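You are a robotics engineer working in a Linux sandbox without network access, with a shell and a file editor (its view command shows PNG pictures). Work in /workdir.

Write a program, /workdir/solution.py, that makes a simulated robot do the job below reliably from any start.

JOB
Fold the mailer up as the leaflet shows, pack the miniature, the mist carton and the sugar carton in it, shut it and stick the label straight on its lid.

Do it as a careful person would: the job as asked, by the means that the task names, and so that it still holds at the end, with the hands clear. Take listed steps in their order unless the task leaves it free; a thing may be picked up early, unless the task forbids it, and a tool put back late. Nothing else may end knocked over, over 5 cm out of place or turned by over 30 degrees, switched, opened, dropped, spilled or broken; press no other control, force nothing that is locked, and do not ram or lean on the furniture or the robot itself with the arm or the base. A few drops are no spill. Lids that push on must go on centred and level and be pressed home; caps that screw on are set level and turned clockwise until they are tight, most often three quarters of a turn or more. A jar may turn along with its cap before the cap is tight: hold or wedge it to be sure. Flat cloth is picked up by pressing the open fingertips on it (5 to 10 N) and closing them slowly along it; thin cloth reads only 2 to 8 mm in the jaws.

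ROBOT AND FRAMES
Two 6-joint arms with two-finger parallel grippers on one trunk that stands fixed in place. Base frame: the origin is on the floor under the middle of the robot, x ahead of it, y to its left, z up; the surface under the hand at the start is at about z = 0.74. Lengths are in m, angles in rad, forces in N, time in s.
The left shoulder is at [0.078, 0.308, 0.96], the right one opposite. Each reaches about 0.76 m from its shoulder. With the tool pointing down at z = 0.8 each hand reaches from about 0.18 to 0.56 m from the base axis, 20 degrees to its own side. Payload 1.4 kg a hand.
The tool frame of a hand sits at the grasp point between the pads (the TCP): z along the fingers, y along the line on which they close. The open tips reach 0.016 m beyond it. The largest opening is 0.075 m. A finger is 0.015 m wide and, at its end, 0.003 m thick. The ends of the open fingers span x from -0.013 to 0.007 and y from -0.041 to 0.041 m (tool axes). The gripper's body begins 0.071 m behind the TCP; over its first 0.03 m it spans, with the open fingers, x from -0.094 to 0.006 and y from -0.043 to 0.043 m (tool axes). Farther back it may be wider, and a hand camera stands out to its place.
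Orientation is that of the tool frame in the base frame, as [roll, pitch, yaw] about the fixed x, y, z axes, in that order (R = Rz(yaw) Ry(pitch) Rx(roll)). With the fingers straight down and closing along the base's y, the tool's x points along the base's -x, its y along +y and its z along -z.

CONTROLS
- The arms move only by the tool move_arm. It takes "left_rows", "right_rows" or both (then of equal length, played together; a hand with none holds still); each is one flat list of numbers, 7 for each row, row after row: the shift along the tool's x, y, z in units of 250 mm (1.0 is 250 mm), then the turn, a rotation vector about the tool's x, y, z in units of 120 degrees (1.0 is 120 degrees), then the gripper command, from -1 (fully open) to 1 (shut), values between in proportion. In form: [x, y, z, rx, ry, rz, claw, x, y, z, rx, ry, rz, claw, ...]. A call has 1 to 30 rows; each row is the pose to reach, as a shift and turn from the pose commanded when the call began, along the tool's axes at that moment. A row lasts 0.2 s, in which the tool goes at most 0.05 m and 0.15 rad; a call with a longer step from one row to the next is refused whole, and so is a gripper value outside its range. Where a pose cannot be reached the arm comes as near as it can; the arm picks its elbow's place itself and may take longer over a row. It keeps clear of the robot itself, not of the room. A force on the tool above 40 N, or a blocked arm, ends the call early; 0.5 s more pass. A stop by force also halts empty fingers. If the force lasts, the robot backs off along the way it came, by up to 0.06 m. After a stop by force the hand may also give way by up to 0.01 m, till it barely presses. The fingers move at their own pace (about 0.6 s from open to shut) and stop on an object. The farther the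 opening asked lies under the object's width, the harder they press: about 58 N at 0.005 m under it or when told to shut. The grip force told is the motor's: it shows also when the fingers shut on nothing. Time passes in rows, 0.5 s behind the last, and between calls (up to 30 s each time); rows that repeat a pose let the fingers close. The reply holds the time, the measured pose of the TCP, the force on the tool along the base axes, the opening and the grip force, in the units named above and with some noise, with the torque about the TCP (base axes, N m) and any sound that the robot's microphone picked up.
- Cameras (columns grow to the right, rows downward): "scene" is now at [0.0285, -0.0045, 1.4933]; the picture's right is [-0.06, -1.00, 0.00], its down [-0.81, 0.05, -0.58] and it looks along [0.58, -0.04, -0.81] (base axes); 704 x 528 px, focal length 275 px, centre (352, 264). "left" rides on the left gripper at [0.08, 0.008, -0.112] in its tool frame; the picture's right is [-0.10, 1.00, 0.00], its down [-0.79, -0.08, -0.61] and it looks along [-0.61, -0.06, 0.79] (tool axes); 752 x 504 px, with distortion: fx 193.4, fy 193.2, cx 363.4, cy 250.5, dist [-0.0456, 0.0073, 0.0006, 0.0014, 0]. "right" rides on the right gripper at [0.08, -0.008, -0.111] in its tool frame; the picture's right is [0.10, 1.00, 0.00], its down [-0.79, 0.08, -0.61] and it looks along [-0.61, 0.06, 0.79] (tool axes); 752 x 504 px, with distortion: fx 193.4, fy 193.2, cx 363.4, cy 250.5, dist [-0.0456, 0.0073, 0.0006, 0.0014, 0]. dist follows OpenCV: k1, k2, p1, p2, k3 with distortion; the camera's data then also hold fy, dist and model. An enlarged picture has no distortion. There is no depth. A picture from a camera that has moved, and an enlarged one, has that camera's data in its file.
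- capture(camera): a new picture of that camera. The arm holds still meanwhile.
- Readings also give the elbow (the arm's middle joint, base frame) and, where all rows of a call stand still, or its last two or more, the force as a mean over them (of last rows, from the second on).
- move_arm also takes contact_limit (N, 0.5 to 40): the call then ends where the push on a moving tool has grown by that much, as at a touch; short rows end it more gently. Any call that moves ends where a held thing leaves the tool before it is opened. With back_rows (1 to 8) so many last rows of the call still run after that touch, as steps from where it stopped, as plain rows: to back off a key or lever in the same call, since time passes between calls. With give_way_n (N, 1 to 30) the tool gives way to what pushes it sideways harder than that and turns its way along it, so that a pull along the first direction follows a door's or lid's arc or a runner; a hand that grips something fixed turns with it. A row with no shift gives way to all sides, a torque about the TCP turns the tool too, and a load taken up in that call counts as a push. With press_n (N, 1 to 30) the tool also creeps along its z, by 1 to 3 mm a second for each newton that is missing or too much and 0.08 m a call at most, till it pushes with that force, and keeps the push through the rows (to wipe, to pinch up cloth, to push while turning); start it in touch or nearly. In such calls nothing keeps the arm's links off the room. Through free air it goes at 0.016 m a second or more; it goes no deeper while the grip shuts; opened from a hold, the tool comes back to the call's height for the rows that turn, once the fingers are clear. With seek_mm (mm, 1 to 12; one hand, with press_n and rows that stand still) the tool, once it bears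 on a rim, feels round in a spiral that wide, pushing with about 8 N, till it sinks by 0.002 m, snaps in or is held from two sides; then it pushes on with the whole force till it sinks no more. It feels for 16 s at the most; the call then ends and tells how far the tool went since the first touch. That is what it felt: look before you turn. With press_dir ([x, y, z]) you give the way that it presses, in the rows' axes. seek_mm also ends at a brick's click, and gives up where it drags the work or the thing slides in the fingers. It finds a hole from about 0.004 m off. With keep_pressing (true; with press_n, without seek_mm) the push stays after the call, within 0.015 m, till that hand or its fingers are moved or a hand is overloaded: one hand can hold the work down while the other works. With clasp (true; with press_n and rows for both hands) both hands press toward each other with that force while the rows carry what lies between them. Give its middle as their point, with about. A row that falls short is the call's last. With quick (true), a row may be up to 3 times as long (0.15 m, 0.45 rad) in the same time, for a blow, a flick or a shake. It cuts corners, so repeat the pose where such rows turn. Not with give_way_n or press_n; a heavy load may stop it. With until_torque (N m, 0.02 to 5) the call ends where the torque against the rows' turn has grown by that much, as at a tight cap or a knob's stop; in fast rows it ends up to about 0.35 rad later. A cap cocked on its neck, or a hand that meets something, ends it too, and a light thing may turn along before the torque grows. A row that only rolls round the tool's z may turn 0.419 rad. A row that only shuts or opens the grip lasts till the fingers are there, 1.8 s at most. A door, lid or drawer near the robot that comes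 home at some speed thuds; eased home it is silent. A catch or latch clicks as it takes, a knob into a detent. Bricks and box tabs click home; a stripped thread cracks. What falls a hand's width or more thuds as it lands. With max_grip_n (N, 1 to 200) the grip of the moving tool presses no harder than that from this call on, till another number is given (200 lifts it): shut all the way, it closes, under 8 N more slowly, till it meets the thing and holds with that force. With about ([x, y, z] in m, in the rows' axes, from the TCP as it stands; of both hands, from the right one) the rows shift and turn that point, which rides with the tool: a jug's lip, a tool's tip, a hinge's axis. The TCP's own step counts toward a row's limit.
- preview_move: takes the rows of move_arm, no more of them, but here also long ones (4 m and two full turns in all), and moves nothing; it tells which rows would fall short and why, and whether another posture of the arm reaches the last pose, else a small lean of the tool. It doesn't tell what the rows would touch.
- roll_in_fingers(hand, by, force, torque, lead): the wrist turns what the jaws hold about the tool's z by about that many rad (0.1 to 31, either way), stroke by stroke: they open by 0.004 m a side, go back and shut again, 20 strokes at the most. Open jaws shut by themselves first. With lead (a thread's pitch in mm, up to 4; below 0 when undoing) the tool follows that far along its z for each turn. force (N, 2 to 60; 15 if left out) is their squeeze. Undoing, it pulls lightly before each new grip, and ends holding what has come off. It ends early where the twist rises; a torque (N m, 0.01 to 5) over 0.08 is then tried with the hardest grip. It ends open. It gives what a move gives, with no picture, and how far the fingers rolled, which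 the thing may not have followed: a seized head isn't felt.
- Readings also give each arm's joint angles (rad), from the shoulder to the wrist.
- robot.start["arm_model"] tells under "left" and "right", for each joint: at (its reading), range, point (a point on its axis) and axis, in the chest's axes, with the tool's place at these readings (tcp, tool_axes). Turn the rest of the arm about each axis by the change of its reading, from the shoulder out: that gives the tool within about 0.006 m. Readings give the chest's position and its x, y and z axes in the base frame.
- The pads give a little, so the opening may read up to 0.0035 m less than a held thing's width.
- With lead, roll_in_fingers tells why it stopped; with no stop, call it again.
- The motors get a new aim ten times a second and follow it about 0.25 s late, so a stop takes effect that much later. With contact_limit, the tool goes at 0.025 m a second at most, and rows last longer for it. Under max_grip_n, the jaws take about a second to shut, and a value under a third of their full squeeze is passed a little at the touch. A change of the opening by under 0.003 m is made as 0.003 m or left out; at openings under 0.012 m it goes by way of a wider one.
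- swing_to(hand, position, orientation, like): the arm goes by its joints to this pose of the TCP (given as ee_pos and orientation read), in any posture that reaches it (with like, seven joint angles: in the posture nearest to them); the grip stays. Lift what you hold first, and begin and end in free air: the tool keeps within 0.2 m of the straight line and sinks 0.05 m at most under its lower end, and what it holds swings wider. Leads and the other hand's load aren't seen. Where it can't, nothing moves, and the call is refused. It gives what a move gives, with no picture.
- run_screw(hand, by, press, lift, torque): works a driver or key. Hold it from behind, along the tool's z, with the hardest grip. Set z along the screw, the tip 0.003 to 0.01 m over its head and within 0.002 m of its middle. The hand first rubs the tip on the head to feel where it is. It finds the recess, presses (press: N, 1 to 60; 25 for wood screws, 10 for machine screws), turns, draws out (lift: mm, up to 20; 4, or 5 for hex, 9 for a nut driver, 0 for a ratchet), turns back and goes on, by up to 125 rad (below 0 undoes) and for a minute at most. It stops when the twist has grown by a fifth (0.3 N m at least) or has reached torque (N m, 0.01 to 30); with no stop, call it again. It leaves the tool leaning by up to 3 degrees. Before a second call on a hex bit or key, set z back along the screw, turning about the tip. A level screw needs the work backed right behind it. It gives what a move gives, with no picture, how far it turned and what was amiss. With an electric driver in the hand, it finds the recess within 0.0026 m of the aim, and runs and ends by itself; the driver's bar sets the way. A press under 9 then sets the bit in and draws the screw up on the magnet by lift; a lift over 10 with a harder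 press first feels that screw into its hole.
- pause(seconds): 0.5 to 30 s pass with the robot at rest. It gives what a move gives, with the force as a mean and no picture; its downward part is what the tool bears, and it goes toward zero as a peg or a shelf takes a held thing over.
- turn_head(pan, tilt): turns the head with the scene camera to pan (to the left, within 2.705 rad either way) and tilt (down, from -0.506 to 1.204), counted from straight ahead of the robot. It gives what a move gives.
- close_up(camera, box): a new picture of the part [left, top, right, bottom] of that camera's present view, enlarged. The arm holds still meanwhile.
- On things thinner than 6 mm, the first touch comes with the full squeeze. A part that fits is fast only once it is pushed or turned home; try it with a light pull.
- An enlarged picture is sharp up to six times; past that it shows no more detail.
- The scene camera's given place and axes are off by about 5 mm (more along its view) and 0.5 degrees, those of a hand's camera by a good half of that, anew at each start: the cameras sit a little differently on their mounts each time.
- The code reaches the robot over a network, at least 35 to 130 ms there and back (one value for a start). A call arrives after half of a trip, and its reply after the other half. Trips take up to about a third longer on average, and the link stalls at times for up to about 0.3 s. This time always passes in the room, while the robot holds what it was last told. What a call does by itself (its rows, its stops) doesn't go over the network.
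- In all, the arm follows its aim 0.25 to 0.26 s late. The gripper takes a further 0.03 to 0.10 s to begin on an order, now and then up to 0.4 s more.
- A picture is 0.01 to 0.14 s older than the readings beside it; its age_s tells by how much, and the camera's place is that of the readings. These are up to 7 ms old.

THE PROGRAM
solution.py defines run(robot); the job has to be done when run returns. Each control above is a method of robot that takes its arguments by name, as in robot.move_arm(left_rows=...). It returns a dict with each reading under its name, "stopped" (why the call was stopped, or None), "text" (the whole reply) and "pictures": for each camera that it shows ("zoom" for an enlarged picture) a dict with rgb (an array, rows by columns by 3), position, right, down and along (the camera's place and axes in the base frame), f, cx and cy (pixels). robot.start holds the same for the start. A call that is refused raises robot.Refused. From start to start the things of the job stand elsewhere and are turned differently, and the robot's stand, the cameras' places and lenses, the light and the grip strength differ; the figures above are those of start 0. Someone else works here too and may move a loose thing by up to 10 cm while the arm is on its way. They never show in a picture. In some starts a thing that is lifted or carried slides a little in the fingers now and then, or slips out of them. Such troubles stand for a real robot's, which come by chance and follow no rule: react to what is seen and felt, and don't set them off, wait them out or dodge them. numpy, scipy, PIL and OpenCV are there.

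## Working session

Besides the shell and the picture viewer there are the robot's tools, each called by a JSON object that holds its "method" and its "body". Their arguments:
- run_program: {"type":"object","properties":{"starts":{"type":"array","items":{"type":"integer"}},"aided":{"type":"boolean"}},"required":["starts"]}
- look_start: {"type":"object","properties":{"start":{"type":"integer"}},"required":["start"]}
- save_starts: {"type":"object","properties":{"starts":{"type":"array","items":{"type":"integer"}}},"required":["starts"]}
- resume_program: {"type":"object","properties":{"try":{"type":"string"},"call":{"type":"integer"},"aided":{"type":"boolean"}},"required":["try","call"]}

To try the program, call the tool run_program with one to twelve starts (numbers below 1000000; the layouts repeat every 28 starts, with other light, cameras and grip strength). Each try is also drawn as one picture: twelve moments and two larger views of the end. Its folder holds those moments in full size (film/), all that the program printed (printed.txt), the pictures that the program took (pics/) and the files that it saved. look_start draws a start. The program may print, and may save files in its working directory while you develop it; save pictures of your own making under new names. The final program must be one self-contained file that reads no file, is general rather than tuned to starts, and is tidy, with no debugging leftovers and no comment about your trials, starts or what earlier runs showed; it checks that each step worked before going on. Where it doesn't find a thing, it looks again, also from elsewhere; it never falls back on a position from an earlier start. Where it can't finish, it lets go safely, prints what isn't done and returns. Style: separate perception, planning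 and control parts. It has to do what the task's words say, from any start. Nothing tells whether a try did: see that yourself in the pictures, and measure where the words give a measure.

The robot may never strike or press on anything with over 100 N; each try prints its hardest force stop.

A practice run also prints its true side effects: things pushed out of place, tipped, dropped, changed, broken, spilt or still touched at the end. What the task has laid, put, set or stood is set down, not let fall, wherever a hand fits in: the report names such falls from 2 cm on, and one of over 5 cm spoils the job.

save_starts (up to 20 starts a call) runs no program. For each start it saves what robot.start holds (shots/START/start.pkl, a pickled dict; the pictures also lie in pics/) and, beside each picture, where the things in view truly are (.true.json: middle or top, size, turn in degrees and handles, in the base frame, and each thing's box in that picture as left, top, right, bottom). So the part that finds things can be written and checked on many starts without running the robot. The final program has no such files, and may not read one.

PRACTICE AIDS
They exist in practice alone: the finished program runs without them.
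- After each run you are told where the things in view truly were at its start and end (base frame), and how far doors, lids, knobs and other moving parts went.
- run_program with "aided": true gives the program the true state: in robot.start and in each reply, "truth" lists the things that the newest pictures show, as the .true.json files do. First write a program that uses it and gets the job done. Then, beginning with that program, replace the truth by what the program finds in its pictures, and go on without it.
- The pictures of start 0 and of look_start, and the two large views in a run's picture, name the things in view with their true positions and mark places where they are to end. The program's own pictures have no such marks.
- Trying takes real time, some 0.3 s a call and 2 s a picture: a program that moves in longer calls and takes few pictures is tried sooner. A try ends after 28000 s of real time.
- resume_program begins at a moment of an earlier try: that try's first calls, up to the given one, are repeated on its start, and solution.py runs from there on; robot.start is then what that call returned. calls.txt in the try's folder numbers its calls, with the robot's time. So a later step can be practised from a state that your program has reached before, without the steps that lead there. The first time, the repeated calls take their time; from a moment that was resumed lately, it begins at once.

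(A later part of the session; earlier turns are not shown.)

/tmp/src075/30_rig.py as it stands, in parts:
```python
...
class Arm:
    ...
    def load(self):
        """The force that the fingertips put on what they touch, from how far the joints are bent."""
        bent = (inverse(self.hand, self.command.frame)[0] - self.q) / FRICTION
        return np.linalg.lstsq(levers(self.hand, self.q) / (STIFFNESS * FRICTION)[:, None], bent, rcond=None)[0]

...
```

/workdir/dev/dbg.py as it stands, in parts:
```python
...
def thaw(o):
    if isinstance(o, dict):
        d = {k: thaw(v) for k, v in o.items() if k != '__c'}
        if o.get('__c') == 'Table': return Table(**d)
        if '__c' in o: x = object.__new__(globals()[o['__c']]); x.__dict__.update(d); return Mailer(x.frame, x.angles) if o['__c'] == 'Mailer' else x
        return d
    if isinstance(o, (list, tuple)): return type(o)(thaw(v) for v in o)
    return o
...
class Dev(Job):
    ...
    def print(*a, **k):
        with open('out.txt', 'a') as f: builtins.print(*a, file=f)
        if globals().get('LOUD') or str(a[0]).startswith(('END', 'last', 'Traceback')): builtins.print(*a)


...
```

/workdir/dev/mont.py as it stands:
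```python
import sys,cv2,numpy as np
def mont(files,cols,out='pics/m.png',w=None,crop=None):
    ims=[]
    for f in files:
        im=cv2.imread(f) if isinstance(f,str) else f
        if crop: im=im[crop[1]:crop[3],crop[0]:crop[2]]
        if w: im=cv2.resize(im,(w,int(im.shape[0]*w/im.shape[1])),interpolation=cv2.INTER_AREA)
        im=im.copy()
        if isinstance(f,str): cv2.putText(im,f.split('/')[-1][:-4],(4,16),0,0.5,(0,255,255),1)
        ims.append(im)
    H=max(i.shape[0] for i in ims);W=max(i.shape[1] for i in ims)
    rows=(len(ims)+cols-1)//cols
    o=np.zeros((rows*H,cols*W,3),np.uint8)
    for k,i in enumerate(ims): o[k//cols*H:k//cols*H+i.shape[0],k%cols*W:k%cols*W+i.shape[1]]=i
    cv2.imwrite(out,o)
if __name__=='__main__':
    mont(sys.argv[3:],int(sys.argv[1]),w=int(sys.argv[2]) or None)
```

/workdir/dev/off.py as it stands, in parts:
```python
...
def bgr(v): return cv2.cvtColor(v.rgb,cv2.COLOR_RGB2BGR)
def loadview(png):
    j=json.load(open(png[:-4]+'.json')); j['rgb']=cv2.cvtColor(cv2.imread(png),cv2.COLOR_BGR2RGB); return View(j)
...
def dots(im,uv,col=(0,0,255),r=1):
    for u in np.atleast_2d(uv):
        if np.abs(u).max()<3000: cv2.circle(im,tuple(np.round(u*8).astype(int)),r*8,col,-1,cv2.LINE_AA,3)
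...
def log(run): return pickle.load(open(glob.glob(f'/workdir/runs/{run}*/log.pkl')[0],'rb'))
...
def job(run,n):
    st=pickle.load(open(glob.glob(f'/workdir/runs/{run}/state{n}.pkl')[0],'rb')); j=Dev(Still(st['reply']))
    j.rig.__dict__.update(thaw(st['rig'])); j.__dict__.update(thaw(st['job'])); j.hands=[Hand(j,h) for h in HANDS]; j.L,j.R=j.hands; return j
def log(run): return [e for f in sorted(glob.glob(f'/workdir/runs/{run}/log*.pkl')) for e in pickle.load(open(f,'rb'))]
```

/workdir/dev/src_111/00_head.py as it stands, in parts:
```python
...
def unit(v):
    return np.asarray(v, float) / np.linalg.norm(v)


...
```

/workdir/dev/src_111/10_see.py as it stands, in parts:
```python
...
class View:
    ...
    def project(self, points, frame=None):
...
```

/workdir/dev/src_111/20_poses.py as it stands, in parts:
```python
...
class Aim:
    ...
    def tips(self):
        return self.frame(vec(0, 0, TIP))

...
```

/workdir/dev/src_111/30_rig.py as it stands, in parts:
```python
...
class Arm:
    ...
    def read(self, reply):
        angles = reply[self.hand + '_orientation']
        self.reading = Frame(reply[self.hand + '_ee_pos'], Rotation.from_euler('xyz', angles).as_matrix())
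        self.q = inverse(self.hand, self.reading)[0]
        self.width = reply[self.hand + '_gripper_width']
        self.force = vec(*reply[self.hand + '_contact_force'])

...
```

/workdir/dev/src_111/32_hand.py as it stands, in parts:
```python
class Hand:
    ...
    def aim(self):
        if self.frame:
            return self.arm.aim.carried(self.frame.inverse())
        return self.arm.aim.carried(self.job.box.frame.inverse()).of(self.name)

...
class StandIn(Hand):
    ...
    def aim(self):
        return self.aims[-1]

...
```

```bash
cd /workdir && cat src/30_rig.py src/32_hand.py; grep -n "^def " src/40_fold.py src/42_cartons.py
```

```text
# ----------------------------------------------------------------------------------------------
# Control
# ----------------------------------------------------------------------------------------------

FRICTION = vec(.0045, .012, .0095, .007, .0075, .006)   # how far each joint stays behind its command, rad
BACKLASH = vec(.003, .0007, .0007, .0009, .0026, .002)
TOO_CLOSE = 'a hand comes too close to the robot'


class Arm:
    """One arm's state: what it was told, and what that takes to overcome friction."""

    def __init__(self, hand, reply):
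        self.hand, self.model = hand, ArmModel(hand)
        self.read(reply)
        self.lash = np.zeros(6)
        self.restart(Aim(self.reading, self.width))

    def read(self, reply):
        angles = reply[self.hand + '_orientation']
        self.reading = Frame(reply[self.hand + '_ee_pos'], Rotation.from_euler('xyz', angles).as_matrix())
        self.q = inverse(self.hand, self.reading)[0]
        self.width = reply[self.hand + '_gripper_width']
        self.force = vec(*reply[self.hand + '_contact_force'])

    def restart(self, command):
        self.command, self.goal, self.lead = command, self.q, np.zeros(6)
        self.aim = Aim(self.tool, command.width)

    @property
    def true_q(self):
        return self.q - self.lash

    @property
    def tool(self):
        return self.model.tool(self.true_q)

    @property
    def lag(self):
        """How far the fingertips are from their aim."""
        return self.aim.tips - self.tool(vec(0, 0, TIP))

    @property
    def lacking(self):
        """The further push that would bring the fingertips to their aim."""
        arms = levers(self.hand, self.q)
        return np.linalg.solve(arms.T @ (arms / STIFFNESS[:, None]), self.lag)

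    @property
    def parts(self):
        return self.model.parts(self.true_q, self.width)

    def refit(self, sights):
        fit_arm(self.model, sights)
        self.aim = Aim(self.model.tool(self.goal), self.aim.width)

    def shift(self, height):
        self.model.x = self.model.x + height * np.eye(len(self.model.x))[2]
        self.aim = self.aim.shifted(height * UP)

    def advance(self, aim):
        """Carry the plan on to an aim; gives what the motors have to be told for it."""
        goal, _ = self.model.solve(aim.frame)
        joints = chain(self.hand, goal)[1]
        friction = FRICTION + vec(0, 0.019, 0, 0, 0, 0) * (np.linalg.norm(joints[4] - joints[0]) - 0.35)
        limit = np.maximum(friction, np.abs(self.lead) - np.abs(goal - self.goal))
        self.lead = np.clip(self.lead + 3 * (goal - self.goal), -limit, limit)
        self.lash = np.clip(self.lash + (goal - self.goal), -BACKLASH, BACKLASH)
        self.goal, self.aim = goal, aim
        give = levers(self.hand, goal) @ aim.push / STIFFNESS
        for share in np.linspace(1, 0, 21):
            told = forward(self.hand, np.clip(goal + self.lead + self.lash + share * give, Q_LO + 0.01, Q_HI - 0.01))
            room = body_room(self.model, told, aim.width) - 0.003
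            if room > 0:
                break
        return Aim(told, aim.width).shifted(vec(max(-room, 0), 0, 0))

    def rows(self, commands):
        """move_arm's rows for these commands."""
        rows, origin = [], self.command.frame.inverse()
        for command in commands:
            step = origin @ command.frame
            rows += [*(step.p / 0.25), *(logv(step.R) / np.radians(120)), np.clip(1 - 2 * command.width / OPEN, -1, 1)]
        return [float(v) for v in rows]


def cut(here, plans, shift, turn, jaw):
    """Cut the hands' lists of aims into steps of limited size; the k-th aims of both are reached together."""
    paths = {hand: [] for hand in plans}
    for k in range(max(map(len, plans.values()))):
        there = {hand: plan[k] if k < len(plan) and plan[k] else here[hand] for hand, plan in plans.items()}
        count = 1
        for hand in plans:
            step = here[hand].frame.inverse() @ there[hand].frame
            count = max(count, np.linalg.norm(step.p) / shift, np.linalg.norm(logv(step.R)) / turn,
                        abs(there[hand].width - here[hand].width) / jaw,
                        np.linalg.norm(there[hand].push - here[hand].push) / 2.5)
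        count = int(np.ceil(count - 1e-6))
        for hand in plans:
            paths[hand] += [here[hand].toward(there[hand], (i + 1) / count) for i in range(count)]
        here = there
    return paths


class Rig:
    """The robot, moved and read in the table's frame."""

    def __init__(self, robot):
        self.robot, self.reply = robot, robot.start
        self.arms = {hand: Arm(hand, robot.start) for hand in HANDS}
        self.eye_error = Frame()
        self.overview = None
        self.brace = None   # the hand that holds the mailer down and pushes against the other
        self.clicks = 0

    def take(self, reply):
        self.reply = reply
        self.clicks += 'click' in reply['text'].partition('heard')[2]
        for arm in self.arms.values():
            arm.read(reply)

    def move(self, speed=0.12, options=None, **plans):
        """Take the hands through their lists of aims. A stop drops both hands' pushes, which are taken up again."""
        for hand, other in zip(HANDS, HANDS[::-1]):
            held = self.arms[hand].aim
            if hand == self.brace and hand not in plans:
                plans[hand] = [held.pushing(held.push * UP - aim.push * (0.5, 0.5, 0)) for aim in plans[other]]
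        for _ in range(8):
            paths = cut({hand: self.arms[hand].aim for hand in plans}, plans, 0.2 * speed, min(0.12, 0.04 + 0.6 * speed), 0.026)
            for hand, path in paths.items():
                rooms = [self.arms[hand].model.solve(aim.frame)[1] for aim in path]
                if min(rooms) < 0:
                    raise Trouble(f'the {hand} hand cannot reach {np.round(path[np.argmin(rooms)].frame.p, 3)}')
            pressing = {hand: [arm.aim] for hand, arm in self.arms.items() if hand not in plans and arm.aim.push.any()}
            plans, hitch = self.play(paths, options or {})
            if not plans:
                return
            if hitch != TOO_CLOSE and 'left the tool' not in hitch:
                break
            if pressing:
                self.move(0.06, **pressing)
        raise Trouble(f'a move was stopped ({hitch})')

    def play(self, paths, options):
        """Send the rows for these paths; gives what a stop has left of them, and its reason."""
        commands = {hand: [self.arms[hand].advance(aim) for aim in path] for hand, path in paths.items()}
        commands = cut({hand: self.arms[hand].command for hand in paths}, commands, 0.049, 0.148, OPEN)
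        first, count = 0, len(next(iter(commands.values())))
        while first < count:
            batch = self.approved({hand: part[first:first + 30] for hand, part in commands.items()})
            if batch is None:
                return {hand: path[first * len(path) // count:] for hand, path in paths.items()}, TOO_CLOSE
            self.take(self.robot.move_arm(**self.rows(batch), **options))
            if self.reply['stopped']:
                row = re.search(r'row (\d+)', self.reply['stopped'])
                done = min(first + (int(row[1]) - 1 if row else 0), count - 1)
                for hand, arm in self.arms.items():
                    arm.restart(Aim(arm.reading, (commands[hand][done] if hand in paths else arm.command).width))
                return {hand: path[done * len(path) // count:] for hand, path in paths.items()}, self.reply['stopped']
            for hand, part in batch.items():
                self.arms[hand].command = part[-1]
            first += len(part)
        return None, None

    def rows(self, batch):
        return {hand + '_rows': self.arms[hand].rows(part) for hand, part in batch.items()}

    def approved(self, batch):
        """As many of these commands as the robot can follow; it judges by the jaws' present opening, so the rest may do later.

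        None where a hand comes too close to the robot's body; that hand keeps farther off from then on."""
        while True:
            verdict = self.robot.preview_move(**self.rows(batch))['text']
            if 'fall short' not in verdict:
                return batch
            row = int(re.search(r'row (\d+)', verdict)[1])
            if row <= 2:
                break
            batch = {hand: part[:row - 2] for hand, part in batch.items()}
        for hand in batch:
            self.arms[hand].restart(self.arms[hand].command)
        for hand, part in batch.items():
            model = self.arms[hand].model
            room = body_room(model, part[row - 1].frame, self.arms[hand].width)
            if f'{hand} hand would' in verdict and 'body' in verdict and room + model.shyness < 0.018:
                model.shyness += max(room, 0) + 0.002
                return None
        raise Trouble(verdict)

    def settle(self, *hands, tolerance=0.0012, tries=2):
        """Take out what friction has left between a free hand and its aim."""
        for _ in range(tries):
            off = [h for h in hands if np.linalg.norm(self.arms[h].tool.p - self.arms[h].aim.frame.p) > tolerance]
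            if not off:
                return
            for hand in off:
                arm = self.arms[hand]
                error = arm.goal - arm.true_q
                reverse = (error * arm.lead < 0) & (np.abs(error) > 0.002)
                arm.lead = np.where(reverse, np.sign(error) * 0.85 * FRICTION, arm.lead + error)
            self.play({hand: [self.arms[hand].aim] for hand in off}, {})

    def turn_head(self, pan, tilt):
        self.take(self.robot.turn_head(pan=pan, tilt=tilt))
        self.eye_error = Frame()

    def look(self, point=None, size=None):
        """A picture from the head camera: all of it, or enlarged to show size (m, top to bottom) round a point."""
        if point is None:
            view = self.overview = View(self.robot.capture(camera='scene')['pictures']['scene'])
        else:
            whole = self.overview
            radius = max(size / 2 * whole.f[0] / ((point - whole.frame.p) @ whole.frame.R[:, 2]), 30) * vec(4 / 3, 1)
            radius = np.minimum(radius, whole.size / 2)
            middle = np.clip(whole.project(point), radius, whole.size - radius)
            box = [int(round(v)) for v in (*(middle - radius), *(middle + radius))]
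            view = View(self.robot.close_up(camera='scene', box=box)['pictures']['zoom'])
        view.frame = self.eye_error @ view.frame
        return view

    def hand_view(self, hand):
        """A picture from a hand's camera, and that camera's mount on the tool."""
        arm = self.arms[hand]
        view = View(self.robot.capture(camera=hand)['pictures'][hand])
        mount = arm.reading.inverse() @ view.frame
        view.frame = arm.model.camera(arm.true_q, mount)
        return view, mount


class Hand:
    """One hand at work. It takes the right hand's poses in the mailer's frame, or its own in a given frame."""

    def __init__(self, job, name, frame=None):
        self.job, self.name, self.frame, self.rig, self.arm = job, name, frame, job.rig, job.rig.arms[name]

    def within(self, frame):
        return Hand(self.job, self.name, frame)

    def placed(self, aim):
        return aim.carried(self.frame) if self.frame else aim.of(self.name).carried(self.job.box.frame)

    @property
    def side(self):
        """The letter that ends the names of the panels on its side."""
        return self.name[0].upper()

    @property
    def aim(self):
        if self.frame:
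            return self.arm.aim.carried(self.frame.inverse())
        return self.arm.aim.carried(self.job.box.frame.inverse()).of(self.name)

    @property
    def clicks(self):
        return self.rig.clicks

    @property
    def lag(self):
        return self.arm.lag

    @property
    def empty(self):
        """Whether the jaws have shut on nothing."""
        return self.arm.width < CARD / 4

    def holds(self, width):
        """Whether the jaws have stopped on a thing of that width (mm)."""
        return abs(1000 * self.arm.width - width + 1) < 5

    def go(self, *aims, speed=0.12, **options):
        self.rig.move(speed, options, **{self.name: [self.placed(aim) for aim in aims]})

    def reach(self, aim):
        """Go to an aim in free air by a way that touches nothing."""
        self.rig.move(0.2, **{self.name: self.job.obstacles(self.name).route(self.arm.aim.eased, self.placed(aim))})

    def follow(self, aims, most, speed=0.05):
        """Go from aim to aim against what resists, pushing along the way by up to most (N) harder than planned."""
        extra, last = 0., self.arm.aim
        for aim in map(self.placed, aims):
            way, last = unit(aim.tips - last.tips), aim
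            for _ in range(3):
                self.rig.move(speed, **{self.name: [aim.pushing(aim.push + extra * way)]})
                extra = np.clip(extra + 0.8 * self.arm.lacking @ way, -1., most)
                self.job.trace(self, extra, way)  # DEV
                if self.arm.lag @ way < 0.005 or extra == most:
                    break

    def feel(self, touch):
        """Touch the table, and correct the arm's model for the height that the fingertip finds."""
        self.go(touch.shifted(0.005 * UP))
        self.go(touch.pushing(-4 * UP), speed=0.03)
        self.job.note(f'felt {self.arm.lag[2] * 1000:.1f}')
        self.arm.shift(np.clip(self.arm.lag[2], -0.004, 0.004))
        self.go(touch.shifted(0.003 * UP), speed=0.04)

    def settle(self):
        self.rig.settle(self.name)

    def wait(self, seconds):
        self.rig.take(self.rig.robot.pause(seconds=seconds))

    def park(self):
        rest = parked(self.arm.model)
        if np.linalg.norm(self.arm.aim.tips - rest.tips) > 0.02:
            self.within(Frame()).reach(rest.opened(0) if self.name in self.job.held else rest)

    def hover(self, aim):
        """Reach an aim just short of the mailer, and make sure that it is still there."""
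        for _ in range(3):
            self.reach(aim)
            self.job.observe()
            if np.linalg.norm(self.aim.tips - aim.tips) < 0.008:
                return
        raise Trouble('the mailer does not stay in its place')

    def press(self, touch, force):
        """Hold the mailer down."""
        self.hover(touch.shifted(0.02 * UP))
        self.go(touch.shifted(0.008 * UP), touch, touch.pushing(-force * UP), speed=0.04)
        self.rig.brace = self.name

    def lift_off(self):
        self.rig.brace = None
        self.go(self.aim.eased, self.aim.eased.shifted(0.02 * UP), speed=0.06)

    def withdraw(self):
        """Loosen the jaws and draw them up and back, if they are near a thing."""
        obstacles = self.job.obstacles(self.name)
        loose = self.aim.eased.opened(1000 * min(OPEN, max(self.aim.width, self.arm.width + 0.014)))
        if obstacles.clearance(loose) < 0.015 or obstacles.things.query(loose.tips)[0] < 0.08:
            self.go(loose, speed=0.06, max_grip_n=200)
            self.go(*obstacles.raised(loose, unit(UP - loose.frame.R[:, 2]), max(loose.tips[2] - TABLE + 0.05, 0.1)), speed=0.06)


class StandIn(Hand):
    """Notes the aims that a motion asks of a hand instead of taking them."""

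    def __init__(self, job, name):
        self.job, self.name, self.rig, self.aims = job, name, self, []

    @property
    def aim(self):
        return self.aims[-1]

    @property
    def clicks(self):
        return len(self.aims)

    def holds(self, width):
        return True

    def go(self, *aims, **options):
        self.aims += aims

    def follow(self, aims, most, speed=None):
        self.aims += aims

    def idle(self, *arguments):
        """Nothing to note."""

    reach = hover = feel = go
    lag, empty = np.zeros(3), False
    settle = wait = park = idle


class Rehearsal:
    """Goes through a step's motions without the robot to find the room that they take."""

    def __init__(self, job, step, box):
        self.box, self.skew, self.held = box, job.skew, {}
        hands = [StandIn(self, hand) for hand in HANDS]
        step.motions(*hands)
        aims = {hand.name: [aim.of(hand.name) for aim in hand.aims] for hand in hands}
        self.demands = Demands(aims, box, isinstance(step, Packing), job.models, job.table)

    def observe(self, **expected):
        self.box = self.box.folded(**expected)

    def back_angle(self):
        return self.box.angles['back']

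    def lies_flat(self, panel):
        return False

    def label_offset(self, expected):
        return None
    def note(self, *a, **k): pass  # DEV
    def keep(self, *a, **k): pass  # DEV
src/40_fold.py:11:def lift_edge(hand, panel, ear):
src/40_fold.py:32:def swing_over(hand, panel, first, last, most):
src/40_fold.py:49:def fold_back_ear(hand, holder):
src/40_fold.py:56:def tilt_front_wall(hand):
src/40_fold.py:76:def fold_front_wall(hand, holder):
src/40_fold.py:86:def fold_front_ear(hand, holder):
src/40_fold.py:99:def hold_front_wall(hand):
src/40_fold.py:105:def raise_back_wall(hand, angle):
src/40_fold.py:125:def release_ear(hand):
src/40_fold.py:131:def bend_lid_back(hand):
src/40_fold.py:139:def stand_side_up(hand, holder, lift):
src/40_fold.py:160:def roll_side(hand, holder, slant):
src/40_fold.py:184:def leave_side(hand):
src/40_fold.py:190:def seat_side(hand):
src/40_fold.py:196:def fold_first_side(hand, holder):
src/40_fold.py:222:def fold_second_side(hand, holder):
src/40_fold.py:241:def grip_box(hand):
src/40_fold.py:250:def release_box(hand):
src/40_fold.py:255:def fold_wing(hand, holder):
src/40_fold.py:271:def fold_flap(hand, holder):
src/40_fold.py:286:def hold_by_side(hand):
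src/40_fold.py:305:def shut_lid(hand, holder):
src/40_fold.py:333:def press_lid(hand):
src/40_fold.py:340:def move_by_wall(job, target):
src/40_fold.py:357:def slide(job, target):
src/42_cartons.py:20:def drag_carton(job, name):
src/42_cartons.py:43:def take_carton(job, name):
src/42_cartons.py:78:def set_down(hand, size, lean, base, room):
src/42_cartons.py:90:def put_down(job, frame):
src/42_cartons.py:100:def put_aside(job, name, zones, open_mailer):
src/42_cartons.py:113:def lay_in(hand, size, lean, base):
src/42_cartons.py:132:def label_stroke(tilt, skew):
src/42_cartons.py:139:def take_label(job):
src/42_cartons.py:156:def lay_label(hand, helper):
```

```bash
cd /workdir && sed -n 338,381p src/40_fold.py; cat dev/dbg.py | head -120; ls runs/111_start459/film
```

```text
def move_by_wall(job, target):
    """Take the open box by its front wall and draw it toward another place."""
    def reaches():
        path = slide_path(job.box, target, job.table)
        return path, [stroke_length(hand.arm.model, on_box_front().of(hand.name), path, job.table) for hand in job.hands]

    index = int(np.argmax(reaches()[1]))
    hand = job.hands[index]
    grip_box(hand)
    path, lengths = reaches()
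    count = max(int(lengths[index]), 1)
    hand.within(Frame()).go(*(on_box_front(down=1).of(hand.name).carried(path[k]) for k in range(count)), speed=0.06)
    job.box = Mailer(path[count - 1], job.box.angles)
    job.note(f'drawn {count}/{len(path.p)} to {job.box.frame.p[:2].round(3)} {job.box.frame.yaw:.0f}')
    release_box(hand)


def slide(job, target):
    """Drag the mailer toward another place with both hands pressing on it."""
    here, path = job.box.frame, sure_part(job.box, slide_path(job.box, target, job.table), job.table)
    obstacles = {hand: job.obstacles(hand) for hand in HANDS}
    found = slide_grip(obstacles, touches(job.box, False), path) or slide_grip(obstacles, touches(job.box, True), path)
    if found is None:
        raise Trouble('the hands cannot get at the mailer to move it')
    grip, count = found
    for hand in job.hands:
        hand.hover(grip[hand.name].of(hand.name).shifted(0.02 * UP))
    if np.linalg.norm(job.box.frame.p - here.p) < 0.008:
        plans = {}
        for hand, touch in grip.items():
            aims = [touch.carried(path[k]) for k in range(count)]
            drags = [DRAG * (b.tips - a.tips) / max(np.linalg.norm(b.tips - a.tips), 0.003) for a, b in zip(aims, aims[1:])]
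            plans[hand] = [aims[0].shifted(0.006 * UP), aims[0], aims[0].pushing(-WEIGHT * UP), aims[0].pushing(drags[0] - WEIGHT * UP)]
            plans[hand] += [aim.pushing(drag - WEIGHT * UP) for aim, drag in zip(aims[1:], drags)]
        job.rig.move(0.04, **{hand: plan[:3] for hand, plan in plans.items()})
        job.rig.move(0.025, **{hand: plan[3:] for hand, plan in plans.items()})
        arms = job.rig.arms
        for _ in range(2):
            job.rig.move(0.025, **{hand: [arm.aim.pushing(arm.aim.push + np.clip(arm.lacking, -2, 2) * (1, 1, 0))] for hand, arm in arms.items()})
        job.box = Mailer(path[count - 1], job.box.angles)
        job.rig.move(0.06, **{hand: [arm.aim.pushing(-WEIGHT * UP), arm.aim.eased, arm.aim.eased.shifted(0.025 * UP)] for hand, arm in arms.items()})
        job.note(f'slid {count}/{len(path.p)} to {job.box.frame.p[:2].round(3)} {job.box.frame.yaw:.0f}')


import pickle, time, traceback
np.set_printoptions(precision=4, suppress=True, linewidth=170)
TRUE_NAME = {'front wall': 'front', 'back wall': 'back', 'lid': 'lid', 'tuck flap': 'flap'}
for _s, _w in (('L', 'left'), ('R', 'right')):
    TRUE_NAME.update({f'{_w} front ear': 'front ear' + _s, f'{_w} back ear': 'back ear' + _s, f'{_w} outer wall': 'outer' + _s, f'{_w} wall top': 'top' + _s,
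                      f'{_w} inner wall': 'inner' + _s, f'{_w} lid wing': 'wing' + _s})
SHORT = {n: {'front': 'F', 'back': 'B', 'lid': 'Lid', 'flap': 'Fl'}.get(n) or ''.join(w[0] for w in n[:-1].split()) + n[-1] for n in PANELS}


class Spy:
    """Counts calls and keeps the truth."""
    def __init__(self, robot):
        self.r = robot; self.start = robot.start; self.Refused = robot.Refused; self.n = 0; self.truth = {}
    def __getattr__(self, name):
        def call(**kw):
            rep = getattr(self.r, name)(**kw); self.n += 1
            if rep.get('stopped'): print(f'#{self.n} STOP', rep['stopped'][:110])
            heard = rep.get('text', '').partition('heard')[2].split('\n')[0]
            if heard and not globals().get('Fake'): print(f'#{self.n} heard{heard[:60]}')
            if rep.get('truth'): self.truth = {t['name'].replace('mailer ', ''): t for t in rep['truth']}
            return rep
        return call


def freeze(o):
    if isinstance(o, dict): return {k: freeze(v) for k, v in o.items()}
    if isinstance(o, (list, tuple)): return type(o)(freeze(v) for v in o)
    if type(o).__name__ == 'Table': return {'__c': 'Table', **freeze({k: v for k, v in o.__dict__.items() if k != 'room'})}
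    if type(o).__name__ in ('Frame', 'Aim', 'Arm', 'ArmModel', 'Mailer', 'Block', 'Table', 'Cargo'): return {'__c': type(o).__name__, **freeze(o.__dict__)}
    return o
def thaw(o):
    if isinstance(o, dict):
        d = {k: thaw(v) for k, v in o.items() if k != '__c'}
        if o.get('__c') == 'Table': return Table(**d)
        if '__c' in o: x = object.__new__(globals()[o['__c']]); x.__dict__.update(d); return Mailer(x.frame, x.angles) if o['__c'] == 'Mailer' else x
        return d
    if isinstance(o, (list, tuple)): return type(o)(thaw(v) for v in o)
    return o
def pack_view(v):
    return dict(png=cv2.imencode('.png', v.rgb)[1].tobytes(), position=v.frame.p, right=v.frame.R[:, 0], down=v.frame.R[:, 1], along=v.frame.R[:, 2], f=v.f[0], fy=v.f[1], cx=v.centre[0], cy=v.centre[1], dist=v.dist)


class Dev(Job):
    """Takes the mailer from the truth, and logs."""
    first, last, tries, verbose, C, step = 0, 99, 1, True, None, -1
    def __init__(s, robot):
        spy = Spy(robot); s.log = []; s.shown = {}; s.sticky = {}
        st = min(map(pickle.loads, STATES), key=lambda st: abs(st['reply']['t'] - robot.start['t']) + 100 * np.abs(vec(*st['reply']['left_ee_pos']) - robot.start['left_ee_pos']).sum()) if 'STATES' in globals() else None
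        if st: spy.n, spy.start = st['n'], st['reply']
        Job.__init__(s, spy)
        if st:
            s.rig.__dict__.update(thaw(st['rig'])); s.__dict__.update(thaw(st['job'])); s.hands = [Hand(s, h) for h in HANDS]; s.first = s.step; s.rig.look()
        s.L, s.R = s.hands
    def keep(s):
        st = dict(n=s.rig.robot.n, reply={k: v for k, v in s.rig.reply.items() if k not in ('pictures', 'truth')},
                  rig=freeze({k: v for k, v in s.rig.__dict__.items() if k not in ('robot', 'reply', 'overview')}),
                  job=freeze({k: v for k, v in s.__dict__.items() if k not in ('rig', 'hands', 'L', 'R', 'log', 'demands', 'first', 'last', 'tries', 'verbose')}))
        pickle.dump(st, open(f'state{s.rig.robot.n}.pkl', 'wb'))
    def true_box(s):
        T = s.rig.robot.truth; m = T.get('mailer')
        if m is None: return None, 0, 0
        F = flat(*m['centre'][:2], m['yaw'])
        if s.C is None: s.C = s.box.frame @ F.inverse()
        s.sticky.update({TRUE_NAME[k]: t['now'] for k, t in T.items() if 'now' in t})
        return Mailer(s.C @ F, s.sticky), m['tilt'], m['centre'][2] - 0.7415
    def shot(s, tag, v=None, prior=None):
        v = v or s.look(s.box.frame(mm(0, 50, 40)), 0.46); box, tilt, z = s.true_box()
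        s.log.append(dict(n=s.rig.robot.n, tag=tag, step=s.step, view=pack_view(v), tint=s.tint, true=freeze(box), tilt=tilt, prior=freeze(prior or s.box), seen=freeze(s.box), arms=freeze(s.rig.arms), T=s.rig.robot.truth, cartons=freeze(s.cartons), C=freeze(s.C)))
        return box, tilt, z
    def tell(s, box, tilt, z):
        if box is None: return 'no truth'
        d = s.box.frame.inverse() @ box.frame; out = ''
        for n, a in box.angles.items():
            if abs(a - s.shown.get(n, 0)) > 2.5: out += f'{SHORT[n]}={a:.0f} '; s.shown[n] = a
        if np.abs(d.p).max() > 0.0025 or abs(d.yaw) > 1.5 or tilt > 1: out += f'|{d.p[0] * 1000:.0f},{d.p[1] * 1000:.0f},{d.yaw:.0f}' + (f' t{tilt}' if tilt > 1 else '')
        return out
    def now(s, hand):
        a = hand.arm; r = lambda v: ','.join(f'{x:.0f}' for x in v); B = s.box.frame.R.T; m = vec(SIDE[hand.name] * -1, 1, 1)
        return f"{hand.name[0].upper()}(e {r(-m * (B @ a.lag) * 1000)} L {r(m * (B @ a.load))} w{a.width * 1000:.0f})"
    def note(s, tag, *hands):
        if tag is None: return
        if getattr(s, 'traced', ''): print('   lag/extra', s.traced); s.traced = ''
        if not hands: print(f'#{s.rig.robot.n}', tag)
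        elif s.verbose: print(f' {s.rig.robot.n + 1}', tag, *(s.now(h) for h in hands), s.tell(*s.shot(tag)))
    def evidence(s, size):
        if size > 0.5: print(f' {s.rig.robot.n} SEARCH')
        s.ev = Job.evidence(s, size); return s.ev
    def observe(s, doubts=(), **expected):
        prior = s.box.folded(**expected); view = Job.observe(s, doubts, **expected); mis = s.ev.mismatch(s.box); del s.ev
        box, tilt, z = s.shot('observe', view, prior); t = s.tell(box, tilt, z) if box else ''; d = prior.frame.inverse() @ s.box.frame
        fresh = [TRUE_NAME[k] for k, v in s.rig.robot.truth.items() if 'now' in v]
        seen = ' '.join(f'{SHORT[n]}~{a:.0f}' for n, a in s.box.angles.items() if n in doubts or (box and n in fresh and abs(a - box.angles[n]) > 10) or (not box and abs(a - prior.angles[n]) > 8))
        moved = f'moved {d.p[0] * 1000:.0f},{d.p[1] * 1000:.0f},{d.yaw:.0f}' if np.abs(d.p).max() > 0.005 or abs(d.yaw) > 3 else ''
        if t or seen or moved or mis > 0.06: print(f' {s.rig.robot.n} obs', *filter(None, (t, seen, moved, f'MIS {mis:.2f}' * int(mis > 0.06))))
        return view
    def begin(s, k):
        s.step = k
        if k > s.last: raise Trouble('enough')
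        s.keep(); print(f'== {k} {STEPS[k].name} state{s.rig.robot.n} t={s.rig.reply["t"]:.0f}')
    def trace(s, hand, extra, way): s.traced = getattr(s, 'traced', '') + f' {hand.arm.lag @ way * 1000:.0f}/{extra:.1f}'
    def main(s, body=None):
        try:
            if s.box is None: s.survey()
            (body or s.work)()
        except Trouble as e: print('END:', e)
        except Exception: print(traceback.format_exc())
        s.keep(); print('last state', s.rig.robot.n, 't', s.rig.reply['t'])
        for i in range(0, len(s.log), 50): pickle.dump(s.log[i:i + 50], open(f'log{i:04d}.pkl', 'wb'))


def WHY(o, *aims):
    for a in aims:
        q, room = o.model.solve(a.frame); body = np.vstack([*o.model.parts(q, a.width)[1:], a.frame(o.cargo)])
        print('   why', a.tips, 'q', q.round(2), 'room %.2f things %.3f table %.3f other %.3f z %.3f plat %.3f' % (room, o.things.query(body)[0].min(), o.table.clearance(body).min(), o.other_arm.query(body)[0].min(), body[:, 2].min() - TABLE, body_room(o.model, forward(o.model.hand, q), a.width)))


if 'sys' not in globals():
    import builtins
00_0s.png
01_55s.png
02_91s.png
03_157s.png
04_227s.png
05_356s.png
06_503s.png
07_737s.png
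08_868s.png
09_1073s.png
10_1253s.png
11_1511s.png
```

```bash
cd /workdir && cat dev/see.py | head -30; cat dev/zs.py; sed -n 150,182p runs/111_start459/calls.txt | grep -v preview | tr '\n' ';'; echo; sed -n 218,245p runs/111_start459/calls.txt | grep -v preview | tr '\n' ';'; grep -n "166 STOP\|228 STOP" -A1 runs/111_start459/printed.txt | cut -c1-400
```

```text
# usage: see.py run n1 n2 ... [crop=x0,y0,x1,y1] [scale=s]  -> pics/m.png of logged shots
exec(open('/workdir/dev/off.py').read())
opt=dict(a.split('=') for a in sys.argv[1:] if '=' in a); args=[a for a in sys.argv[1:] if '=' not in a]
ims=[]
for a in args:
    if '_' in a: Lg=log(a); continue
    e=min(Lg,key=lambda e:abs(e['n']-int(a))); im=bgr(unpack_view(e['view']))
    if 'crop' in opt: x0,y0,x1,y1=map(int,opt['crop'].split(',')); im=im[y0:y1,x0:x1]
    s=float(opt.get('scale',1)); im=cv2.resize(im,None,fx=s,fy=s,interpolation=cv2.INTER_AREA if s<1 else cv2.INTER_CUBIC)
    cv2.putText(im,f"{e['n']} {e['tag']}",(4,14),0,0.5,(0,0,255),1,cv2.LINE_AA); ims.append(im)
c=int(opt.get('cols',2)); ims=[cv2.resize(i,ims[0].shape[1::-1]) for i in ims]
while len(ims)%c and len(ims)>c: ims.append(0*ims[0])
os.makedirs('/workdir/pics',exist_ok=True); cv2.imwrite('/workdir/pics/m.png',np.vstack([np.hstack(ims[i:i+c]) for i in range(0,len(ims),c)])); print(ims[0].shape)
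"""zs.py RUN_startN [n...]: list or montage of the zoom pictures of a run"""
import glob,cv2,numpy as np,os,sys
opt=dict(a.split('=') for a in sys.argv[1:] if '=' in a); args=[a for a in sys.argv[1:] if '=' not in a]
ims=[]; w=int(opt.get('w',400)); c=int(opt.get('cols',4))
for a in args:
    if '_' in a:
        fs={int(os.path.basename(f).split('_')[0]):f for f in glob.glob(f'/workdir/runs/{a}/pics/*_zoom.png')}
        if len(args)==1: print(*sorted(fs))
        continue
    lo,hi=map(int,(a.split('-')*2)[:2]) if '-' in a else (int(a),int(a))
    for n in sorted(fs):
        if lo<=n<=hi:
            im=cv2.resize(cv2.imread(fs[n]),(w,w*3//4),interpolation=cv2.INTER_AREA); cv2.putText(im,str(n),(4,16),0,0.55,(0,0,255),2); ims.append(im)
if ims:
    while len(ims)%c and len(ims)>c: ims.append(0*ims[0])
    cv2.imwrite('/workdir/pics/m.png',np.vstack([np.hstack(ims[i:i+c]) for i in range(0,len(ims),c)]))
151 180.7 s move_arm;152 180.7 s close_up;153 181.0 s close_up;154 181.8 s close_up;156 188.7 s move_arm;157 188.7 s close_up;159 193.0 s move_arm;160 193.0 s close_up;162 195.2 s move_arm;164 201.9 s move_arm;166 204.6 s move_arm;168 205.4 s move_arm;170 206.2 s move_arm;172 209.4 s move_arm;174 210.4 s move_arm;176 212.9 s move_arm;177 212.9 s close_up;178 213.1 s close_up;180 217.8 s move_arm;181 217.9 s close_up;
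218 251.3 s move_arm;220 257.2 s move_arm;221 257.2 s close_up;223 261.5 s move_arm;224 261.6 s close_up;226 263.8 s move_arm;228 267.0 s move_arm;230 267.8 s move_arm;232 268.8 s move_arm;234 272.0 s move_arm;236 273.0 s move_arm;238 276.3 s move_arm;239 276.3 s close_up;240 276.6 s close_up;242 281.0 s move_arm;243 281.1 s close_up;245 284.3 s move_arm;
```

```bash
cd /workdir && python3 dev/see.py 111_start459 154 157 160 177 221 224 239 243 cols=4 scale=0.5
```

```text
(264, 352, 3)
```

View /workdir/pics/m.png

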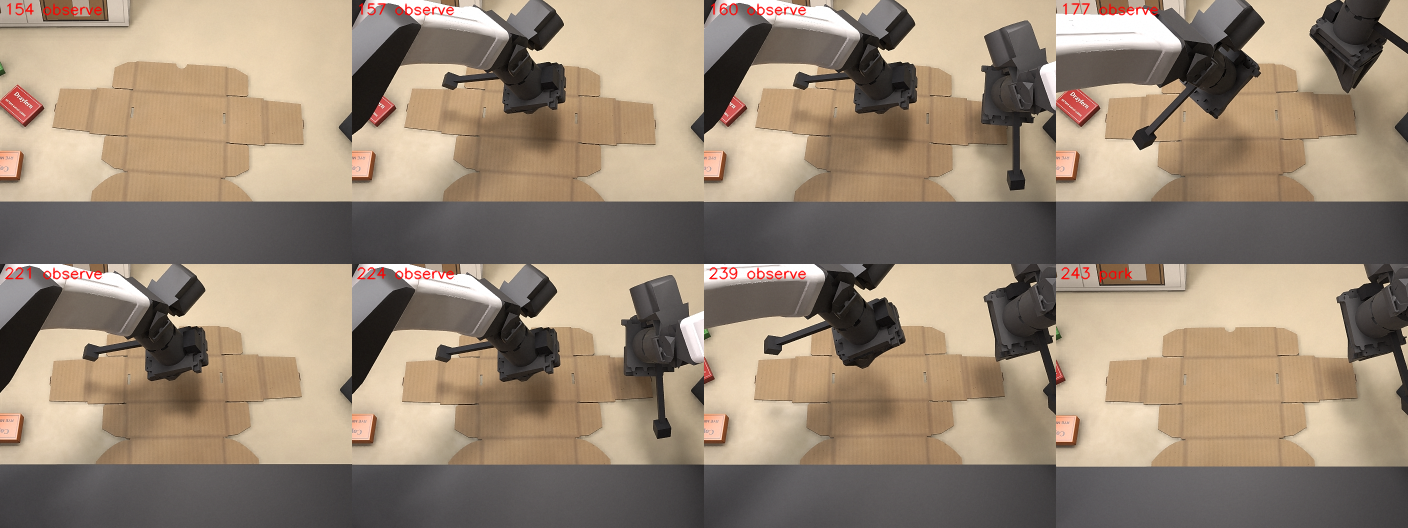

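```bash
cd /workdir && grep -n "def touches" -A22 src/20_poses.py; grep -n "^def pose" -A16 src/20_poses.py; grep -n "^def fingertip" -A8 src/20_poses.py; cat dev/off.py; for r in 110 111; do for f in runs/${r}_start*/out.txt; do echo -n "$(basename $(dirname $f)): "; grep -A4 " slid " $f | grep -o "slid [0-9/]*\|obs.* moved.*" | tr '\n' ';'; echo; done; done | cut -c1-330
```

```text
213:def touches(box, stretched):
214-    """Ways in which a hand can press on the mailer to drag it: on flat card or on the shut lid. A stretched hand leans more."""
215-    if box.shut:
216-        spots, cameras, leans = [(72, 0, 70)], (-40, 0, 40), (25, 40)
217-    else:
218-        spots = [(x, y, 3) for x, y in ((-200, 0), (-130, 0), (0, 0), (130, 0), (200, 0), (0, 170), (0, 235), (-110, 165), (110, 165))]
219-        spots += [(x, -85, 3) for x in (-75, 75) if stretched and box.angles['front'] < 10]
220-        cameras, leans = range(0, 360, 45), (0, 25, 42) if stretched else (0, 25)
221-    return [pose(spot, (lean * cos(camera), lean * sin(camera)), camera) for spot, camera, lean in product(spots, cameras, leans)]
56:def pose(at, lean=(0, 0), camera=90, width=0., push=(0, 0, 0), finger=None):
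57-    """Fingertips at a place, pointing down with a lean (inward, backward).
58-
59-    camera: where the hand's camera stands, from outward (0) over the front (90) to inward (180).
60-    finger: if given, the place is that of the fingertip which lies this way."""
61-    z = unit([-np.tan(np.radians(lean[0])), np.tan(np.radians(lean[1])), -1])
62-    y = unit(np.cross(z, [cos(camera), -sin(camera), 0]))
63-    R = np.array([np.cross(y, z), y, z]).T
64-    aside = 0 if finger is None else np.sign(y @ finger) * (width / 2 + 1.5) / 1000
65-    return Aim(Frame(mm(*at) - R @ vec(0, aside, TIP), R), width / 1000, push)
66-
67-
68-def on(panel, point, **angles):
69-    """Where a point of the flat blank gets to when creases are folded."""
70-    return Mailer(Frame(), angles).place(panel)(mm(*point)) * 1000
71-
72-
194:def fingertip(place, lean=(0, 0), camera=90):
195-    """The shut fingertips on flat card."""
196-    return pose((*place, 3), lean, camera)
197-
198-
199-def round_carton(size, lean, width, up=0.):
200-    """The jaws across a carton, in its frame."""
201-    return pose((0, 0, max(1000 * size[2] - 10, 6) + up), (lean, 0), 0, width)
202-
import sys,os,glob,json,time
for f in sorted(glob.glob('/workdir/src/*.py'))+['/workdir/dev/dbg.py']: exec(compile(open(f).read(),f,'exec'))
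sys.path.insert(0,'/workdir/dev')
from mont import mont
def lastrun(): return sorted(glob.glob('/workdir/runs/*'))[-1]
def bgr(v): return cv2.cvtColor(v.rgb,cv2.COLOR_RGB2BGR)
def loadview(png):
    j=json.load(open(png[:-4]+'.json')); j['rgb']=cv2.cvtColor(cv2.imread(png),cv2.COLOR_BGR2RGB); return View(j)
def truth(i):
    T={}
    for c in ['scene','right','left']:
        for t in json.load(open(f'/workdir/shots/{i}/pics/000_{c}.true.json'))['things']: T[t['name']]=t
    return T
def dots(im,uv,col=(0,0,255),r=1):
    for u in np.atleast_2d(uv):
        if np.abs(u).max()<3000: cv2.circle(im,tuple(np.round(u*8).astype(int)),r*8,col,-1,cv2.LINE_AA,3)
def survey(s):
    D=pickle.load(open(f'/workdir/runs/062_start{s}/survey.pkl','rb')); D['v']={k:View(p) for k,p in D['pics'].items()}
    E=Frame(*D['eye'])
    for k,v in D['v'].items():
        if v.dist is None: v.frame=E@v.frame
    D['B']=Frame(*D['blank']); return D
SV=(0,4,6,11,13,15,16)
def unpack_view(d): return View({**d,'rgb':cv2.imdecode(np.frombuffer(d['png'],np.uint8),1)})
def log(run): return pickle.load(open(glob.glob(f'/workdir/runs/{run}*/log.pkl')[0],'rb'))
class Still:
    Refused=Exception
    def __init__(s,start): s.start=start
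def job(run,n):
    st=pickle.load(open(glob.glob(f'/workdir/runs/{run}/state{n}.pkl')[0],'rb')); j=Dev(Still(st['reply']))
    j.rig.__dict__.update(thaw(st['rig'])); j.__dict__.update(thaw(st['job'])); j.hands=[Hand(j,h) for h in HANDS]; j.L,j.R=j.hands; return j
def log(run): return [e for f in sorted(glob.glob(f'/workdir/runs/{run}/log*.pkl')) for e in pickle.load(open(f,'rb'))]
110_start154: slid 7/7;slid 4/4;slid 5/5;
110_start312: slid 6/6;slid 8/8;obs moved 1,8,-5;
110_start409: slid 10/10;obs moved 5,-5,-5;slid 5/5;slid 7/7;slid 7/7;obs moved 1,5,-4;slid 4/4;obs moved 2,7,-1;slid 4/4;obs moved 3,8,-1;slid 4/4;obs moved 4,7,-0;slid 5/5;
110_start417: slid 13/13;obs moved 12,4,8;slid 8/8;obs moved 2,6,4;slid 7/7;slid 7/7;slid 5/5;
110_start436: slid 11/11;obs moved -2,-29,-16;slid 6/6;slid 7/7;obs moved 1,5,-2;
110_start437: slid 10/10;obs moved 4,-4,-6;slid 5/5;slid 7/7;slid 5/5;slid 8/8;obs moved 3,14,-4;slid 5/5;obs moved 3,6,-1;slid 5/5;obs moved 1,6,-1;
110_start438: slid 6/6;slid 4/4;
110_start439: slid 12/12;obs moved -2,7,-6;slid 6/6;slid 7/7;
110_start440: slid 19/29;obs moved -22,14,-11;slid 19/19;obs moved -28,17,-16;slid 7/7;slid 7/7;obs moved -5,3,-2;
110_start441: slid 12/12;obs moved 11,-3,0;slid 5/5;slid 6/6;obs moved 8,3,-2;slid 5/5;slid 6/6;
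110_start442: slid 7/7;obs moved 9,8,-1;slid 4/4;slid 7/7;obs moved 6,2,0;slid 9/9;obs moved 11,11,-0;slid 10/10;obs moved -6,-3,-5;slid 7/7;obs moved -5,-3,-4;slid 5/5;slid 5/5;
110_start443: slid 10/10;obs moved 8,7,-3;slid 7/7;slid 12/12;obs moved 7,7,3;slid 7/7;slid 4/4;slid 9/9;obs moved 6,12,1;slid 7/7;slid 5/5;obs moved 5,14,-1;slid 6/6;obs moved 6,9,0;slid 5/5;obs moved 6,9,-0;slid 6/6;obs moved 7,8,0;slid 5/5;obs moved 8,10,0;slid 6/6;obs moved 8,8,0;slid 5/5;obs moved 8,13,0;slid 5/5;obs moved 
111_start417: slid 13/13;obs moved 12,3,8;slid 8/8;obs moved 1,7,4;slid 6/6;obs moved -1,10,-4;slid 6/6;
111_start443: slid 6/6;obs moved 3,14,-3;slid 8/8;obs moved 5,-5,-6;slid 7/7;slid 5/5;obs moved 2,-5,-2;slid 12/12;obs moved 9,13,5;slid 7/7;obs moved -1,3,3;slid 5/5;slid 8/8;obs moved 6,15,0;slid 5/5;obs moved 4,9,-2;slid 7/7;obs moved -9,1,-1;slid 7/7;obs moved 9,5,-3;slid 6/6;obs moved 6,-1,-1;
111_start444: slid 12/12;obs moved 10,0,-4;slid 5/5;slid 5/5;
111_start445: slid 13/13;obs moved 9,6,7;slid 8/8;obs moved -1,4,4;slid 7/7;obs moved 4,7,-2;slid 8/8;
111_start446: slid 9/9;obs moved -2,6,-2;slid 7/7;slid 5/5;
111_start447: slid 13/13;obs moved 19,17,-5;slid 6/6;obs moved 8,8,-2;slid 5/5;obs moved 5,8,-2;slid 5/5;obs moved 5,8,-3;
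111_start454: slid 5/5;slid 5/5;
111_start455: slid 7/7;obs moved 5,-2,1;slid 4/4;slid 4/4;
111_start457: slid 10/10;obs moved 9,-1,-3;slid 5/5;obs moved 2,6,-2;
111_start459: slid 13/17;obs moved -24,5,-58;slid 14/18;obs moved -2,-38,-29;slid 19/28;obs moved -19,-2,-44;slid 23/23;obs moved -45,14,-26;slid 13/13;obs moved -10,3,-5;slid 6/6;slid 8/8;slid 6/6;obs moved -4,8,-2;
111_start471: slid 7/7;obs moved 3,7,-1;slid 5/5;slid 5/5;slid 5/5;
111_start499: slid 7/7;obs moved 2,10,-3;slid 4/4;slid 5/5;slid 5/5;obs moved 2,10,-1;slid 4/4;obs moved 1,5,-0;slid 4/4;obs moved 3,6,-1;
```

```bash
cd /workdir && cat > /tmp/a.py <<'E'
exec(open('/workdir/dev/off.py').read())
Lg=log('111_start459')
j=job('111_start459',67); print('front',j.table.front)
for e in Lg:
    if e['n']>360: break
    b=thaw(e['true'])
    if b is None: continue
    P=b.points; k=P[:,0].argmin()
    arms=thaw(e['arms'])
    print(e['n'],e['tag'],b.frame.p[:2].round(3),round(b.frame.yaw),'minx',P[k].round(3),{n:round(a) for n,a in b.angles.items() if abs(a)>1.5},[ (a.aim.tips.round(2), a.aim.frame.R[:,2].round(2)) for a in arms.values()] if e['n'] in (160,224) else '')
E
python3 /tmp/a.py; ls runs/111_start459/pics | head -40
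```

```text
front 0.2000000000000001
9 observe [ 0.363 -0.062] 57 minx [0.108 0.018 0.741] {} 
128 observe [ 0.363 -0.062] 57 minx [0.108 0.018 0.741] {} 
131 observe [ 0.363 -0.062] 57 minx [0.108 0.018 0.741] {} 
146 park [ 0.358 -0.02 ] 86 minx [ 0.09  -0.057  0.741] {} 
149 park [ 0.358 -0.02 ] 86 minx [ 0.09  -0.057  0.741] {} 
154 observe [ 0.358 -0.02 ] 86 minx [ 0.09  -0.057  0.741] {} 
157 observe [ 0.358 -0.02 ] 86 minx [ 0.09  -0.057  0.741] {} 
160 observe [ 0.358 -0.02 ] 86 minx [ 0.09  -0.057  0.741] {} [(array([ 0.36, -0.02,  0.76]), array([-0.03, -0.42, -0.91])), (array([ 0.34, -0.22,  0.76]), array([ 0.42, -0.03, -0.91]))]
177 observe [ 0.357 -0.014] 91 minx [0.091 0.034 0.741] {} 
178 park [ 0.357 -0.014] 91 minx [0.091 0.034 0.741] {} 
181 park [ 0.357 -0.014] 91 minx [0.091 0.034 0.741] {} 
184 observe [ 0.357 -0.014] 91 minx [0.091 0.034 0.741] {} 
221 observe [ 0.357 -0.014] 91 minx [0.091 0.034 0.741] {} 
224 observe [ 0.357 -0.014] 91 minx [0.091 0.034 0.741] {} [(array([ 0.36, -0.01,  0.76]), array([ 0.01, -0.42, -0.91])), (array([ 0.36, -0.21,  0.76]), array([ 0.42,  0.  , -0.91]))]
239 observe [ 0.36  -0.014] 91 minx [0.094 0.034 0.741] {} 
240 park [ 0.36  -0.014] 91 minx [0.094 0.034 0.741] {} 
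243 park [ 0.36  -0.014] 91 minx [0.094 0.034 0.741] {} 
246 observe [ 0.36  -0.014] 91 minx [0.094 0.034 0.741] {} 
249 observe [ 0.36  -0.014] 91 minx [0.094 0.034 0.741] {} 
252 observe [ 0.36  -0.014] 91 minx [0.094 0.034 0.741] {} 
265 park [0.363 0.028] 128 minx [ 0.116 -0.076  0.742] {} 
268 park [0.363 0.028] 128 minx [ 0.116 -0.076  0.742] {} 
272 observe [0.363 0.028] 128 minx [ 0.116 -0.076  0.742] {} 
277 observe [0.363 0.028] 128 minx [ 0.116 -0.076  0.742] {} 
280 observe [0.363 0.028] 128 minx [ 0.116 -0.076  0.742] {} 
293 park [0.321 0.001] 164 minx [0.087 0.024 0.741] {} 
296 park [0.321 0.001] 164 minx [0.087 0.024 0.741] {} 
299 observe [0.321 0.001] 164 minx [0.087 0.024 0.741] {} 
302 observe [0.321 0.001] 164 minx [0.087 0.024 0.741] {} 
307 observe [0.321 0.001] 164 minx [0.087 0.024 0.741] {} 
322 park [0.356 0.002] -130 minx [ 0.176 -0.15   0.741] {} 
325 park [0.356 0.002] -130 minx [ 0.176 -0.15   0.741] {} 
329 observe [0.356 0.002] -130 minx [ 0.176 -0.15   0.741] {} 
332 observe [0.356 0.002] -130 minx [ 0.176 -0.15   0.741] {} 
335 observe [0.356 0.002] -130 minx [ 0.176 -0.15   0.741] {} 
348 park [ 0.368 -0.045] -89 minx [0.253 0.043 0.741] {} 
351 park [ 0.368 -0.045] -89 minx [0.253 0.043 0.741] {} 
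354 observe [ 0.368 -0.045] -89 minx [0.253 0.043 0.741] {} 
357 observe [ 0.368 -0.045] -89 minx [0.253 0.043 0.741] {} 
360 observe [ 0.368 -0.045] -89 minx [0.253 0.043 0.741] {} 
000_left.json
000_left.png
000_right.json
000_right.png
000_scene.json
000_scene.png
004_scene.json
004_scene.png
005_zoom.json
005_zoom.png
006_zoom.json
006_zoom.png
007_zoom.json
007_zoom.png
008_zoom.json
008_zoom.png
009_zoom.json
009_zoom.png
013_left.json
013_left.png
016_left.json
016_left.png
020_left.json
020_left.png
023_left.json
023_left.png
027_left.json
027_left.png
030_left.json
030_left.png
034_left.json
034_left.png
037_left.json
037_left.png
043_right.json
043_right.png
047_right.json
047_right.png
050_right.json
050_right.png
```

```bash
cd /workdir && cat > /tmp/b.py <<'E'
exec(open('/workdir/dev/off.py').read())
best=[]
for f in glob.glob('/workdir/runs/111_start4[45]*/pics/*_left.png')+glob.glob('/workdir/runs/111_start4[45]*/pics/*_right.png'):
    j=json.load(open(f[:-4]+'.json')); p=np.array(j['position']); a=np.array(j['along']); d=np.array([0.09,0,0.74])-p
    # must see under the platform (front edge x .145, z .80)
    s=(0.145-p[0])/d[0] if d[0]<0 else -1; z=p[2]+s*d[2]
    best.append((a@unit(d)-5*max(z-0.79,0),f,p.round(2),round(z,3)))
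best.sort(key=lambda b:-b[0])
ims=[]
for b in best[:4]:
    print(b); v=loadview(b[1]); im=bgr(v)
    dots(im,v.project(np.array([[0.09,y,0.74] for y in np.arange(-0.2,0.21,0.05)])),r=2); ims.append(im)
cv2.imwrite('/workdir/pics/m.png',np.vstack([np.hstack(ims[:2]),np.hstack(ims[2:])]))
E
python3 /tmp/b.py
```

```text
(np.float64(0.8610408184151327), '/workdir/runs/111_start455/pics/770_left.png', array([0.36, 0.34, 0.91]), np.float64(0.775))
(np.float64(0.8521115461946961), '/workdir/runs/111_start454/pics/533_left.png', array([0.34, 0.38, 0.91]), np.float64(0.777))
(np.float64(0.817325310365954), '/workdir/runs/111_start454/pics/858_left.png', array([0.28, 0.42, 0.91]), np.float64(0.788))
(np.float64(0.8065660191642754), '/workdir/runs/111_start459/pics/982_left.png', array([0.26, 0.39, 0.91]), np.float64(0.796))
```

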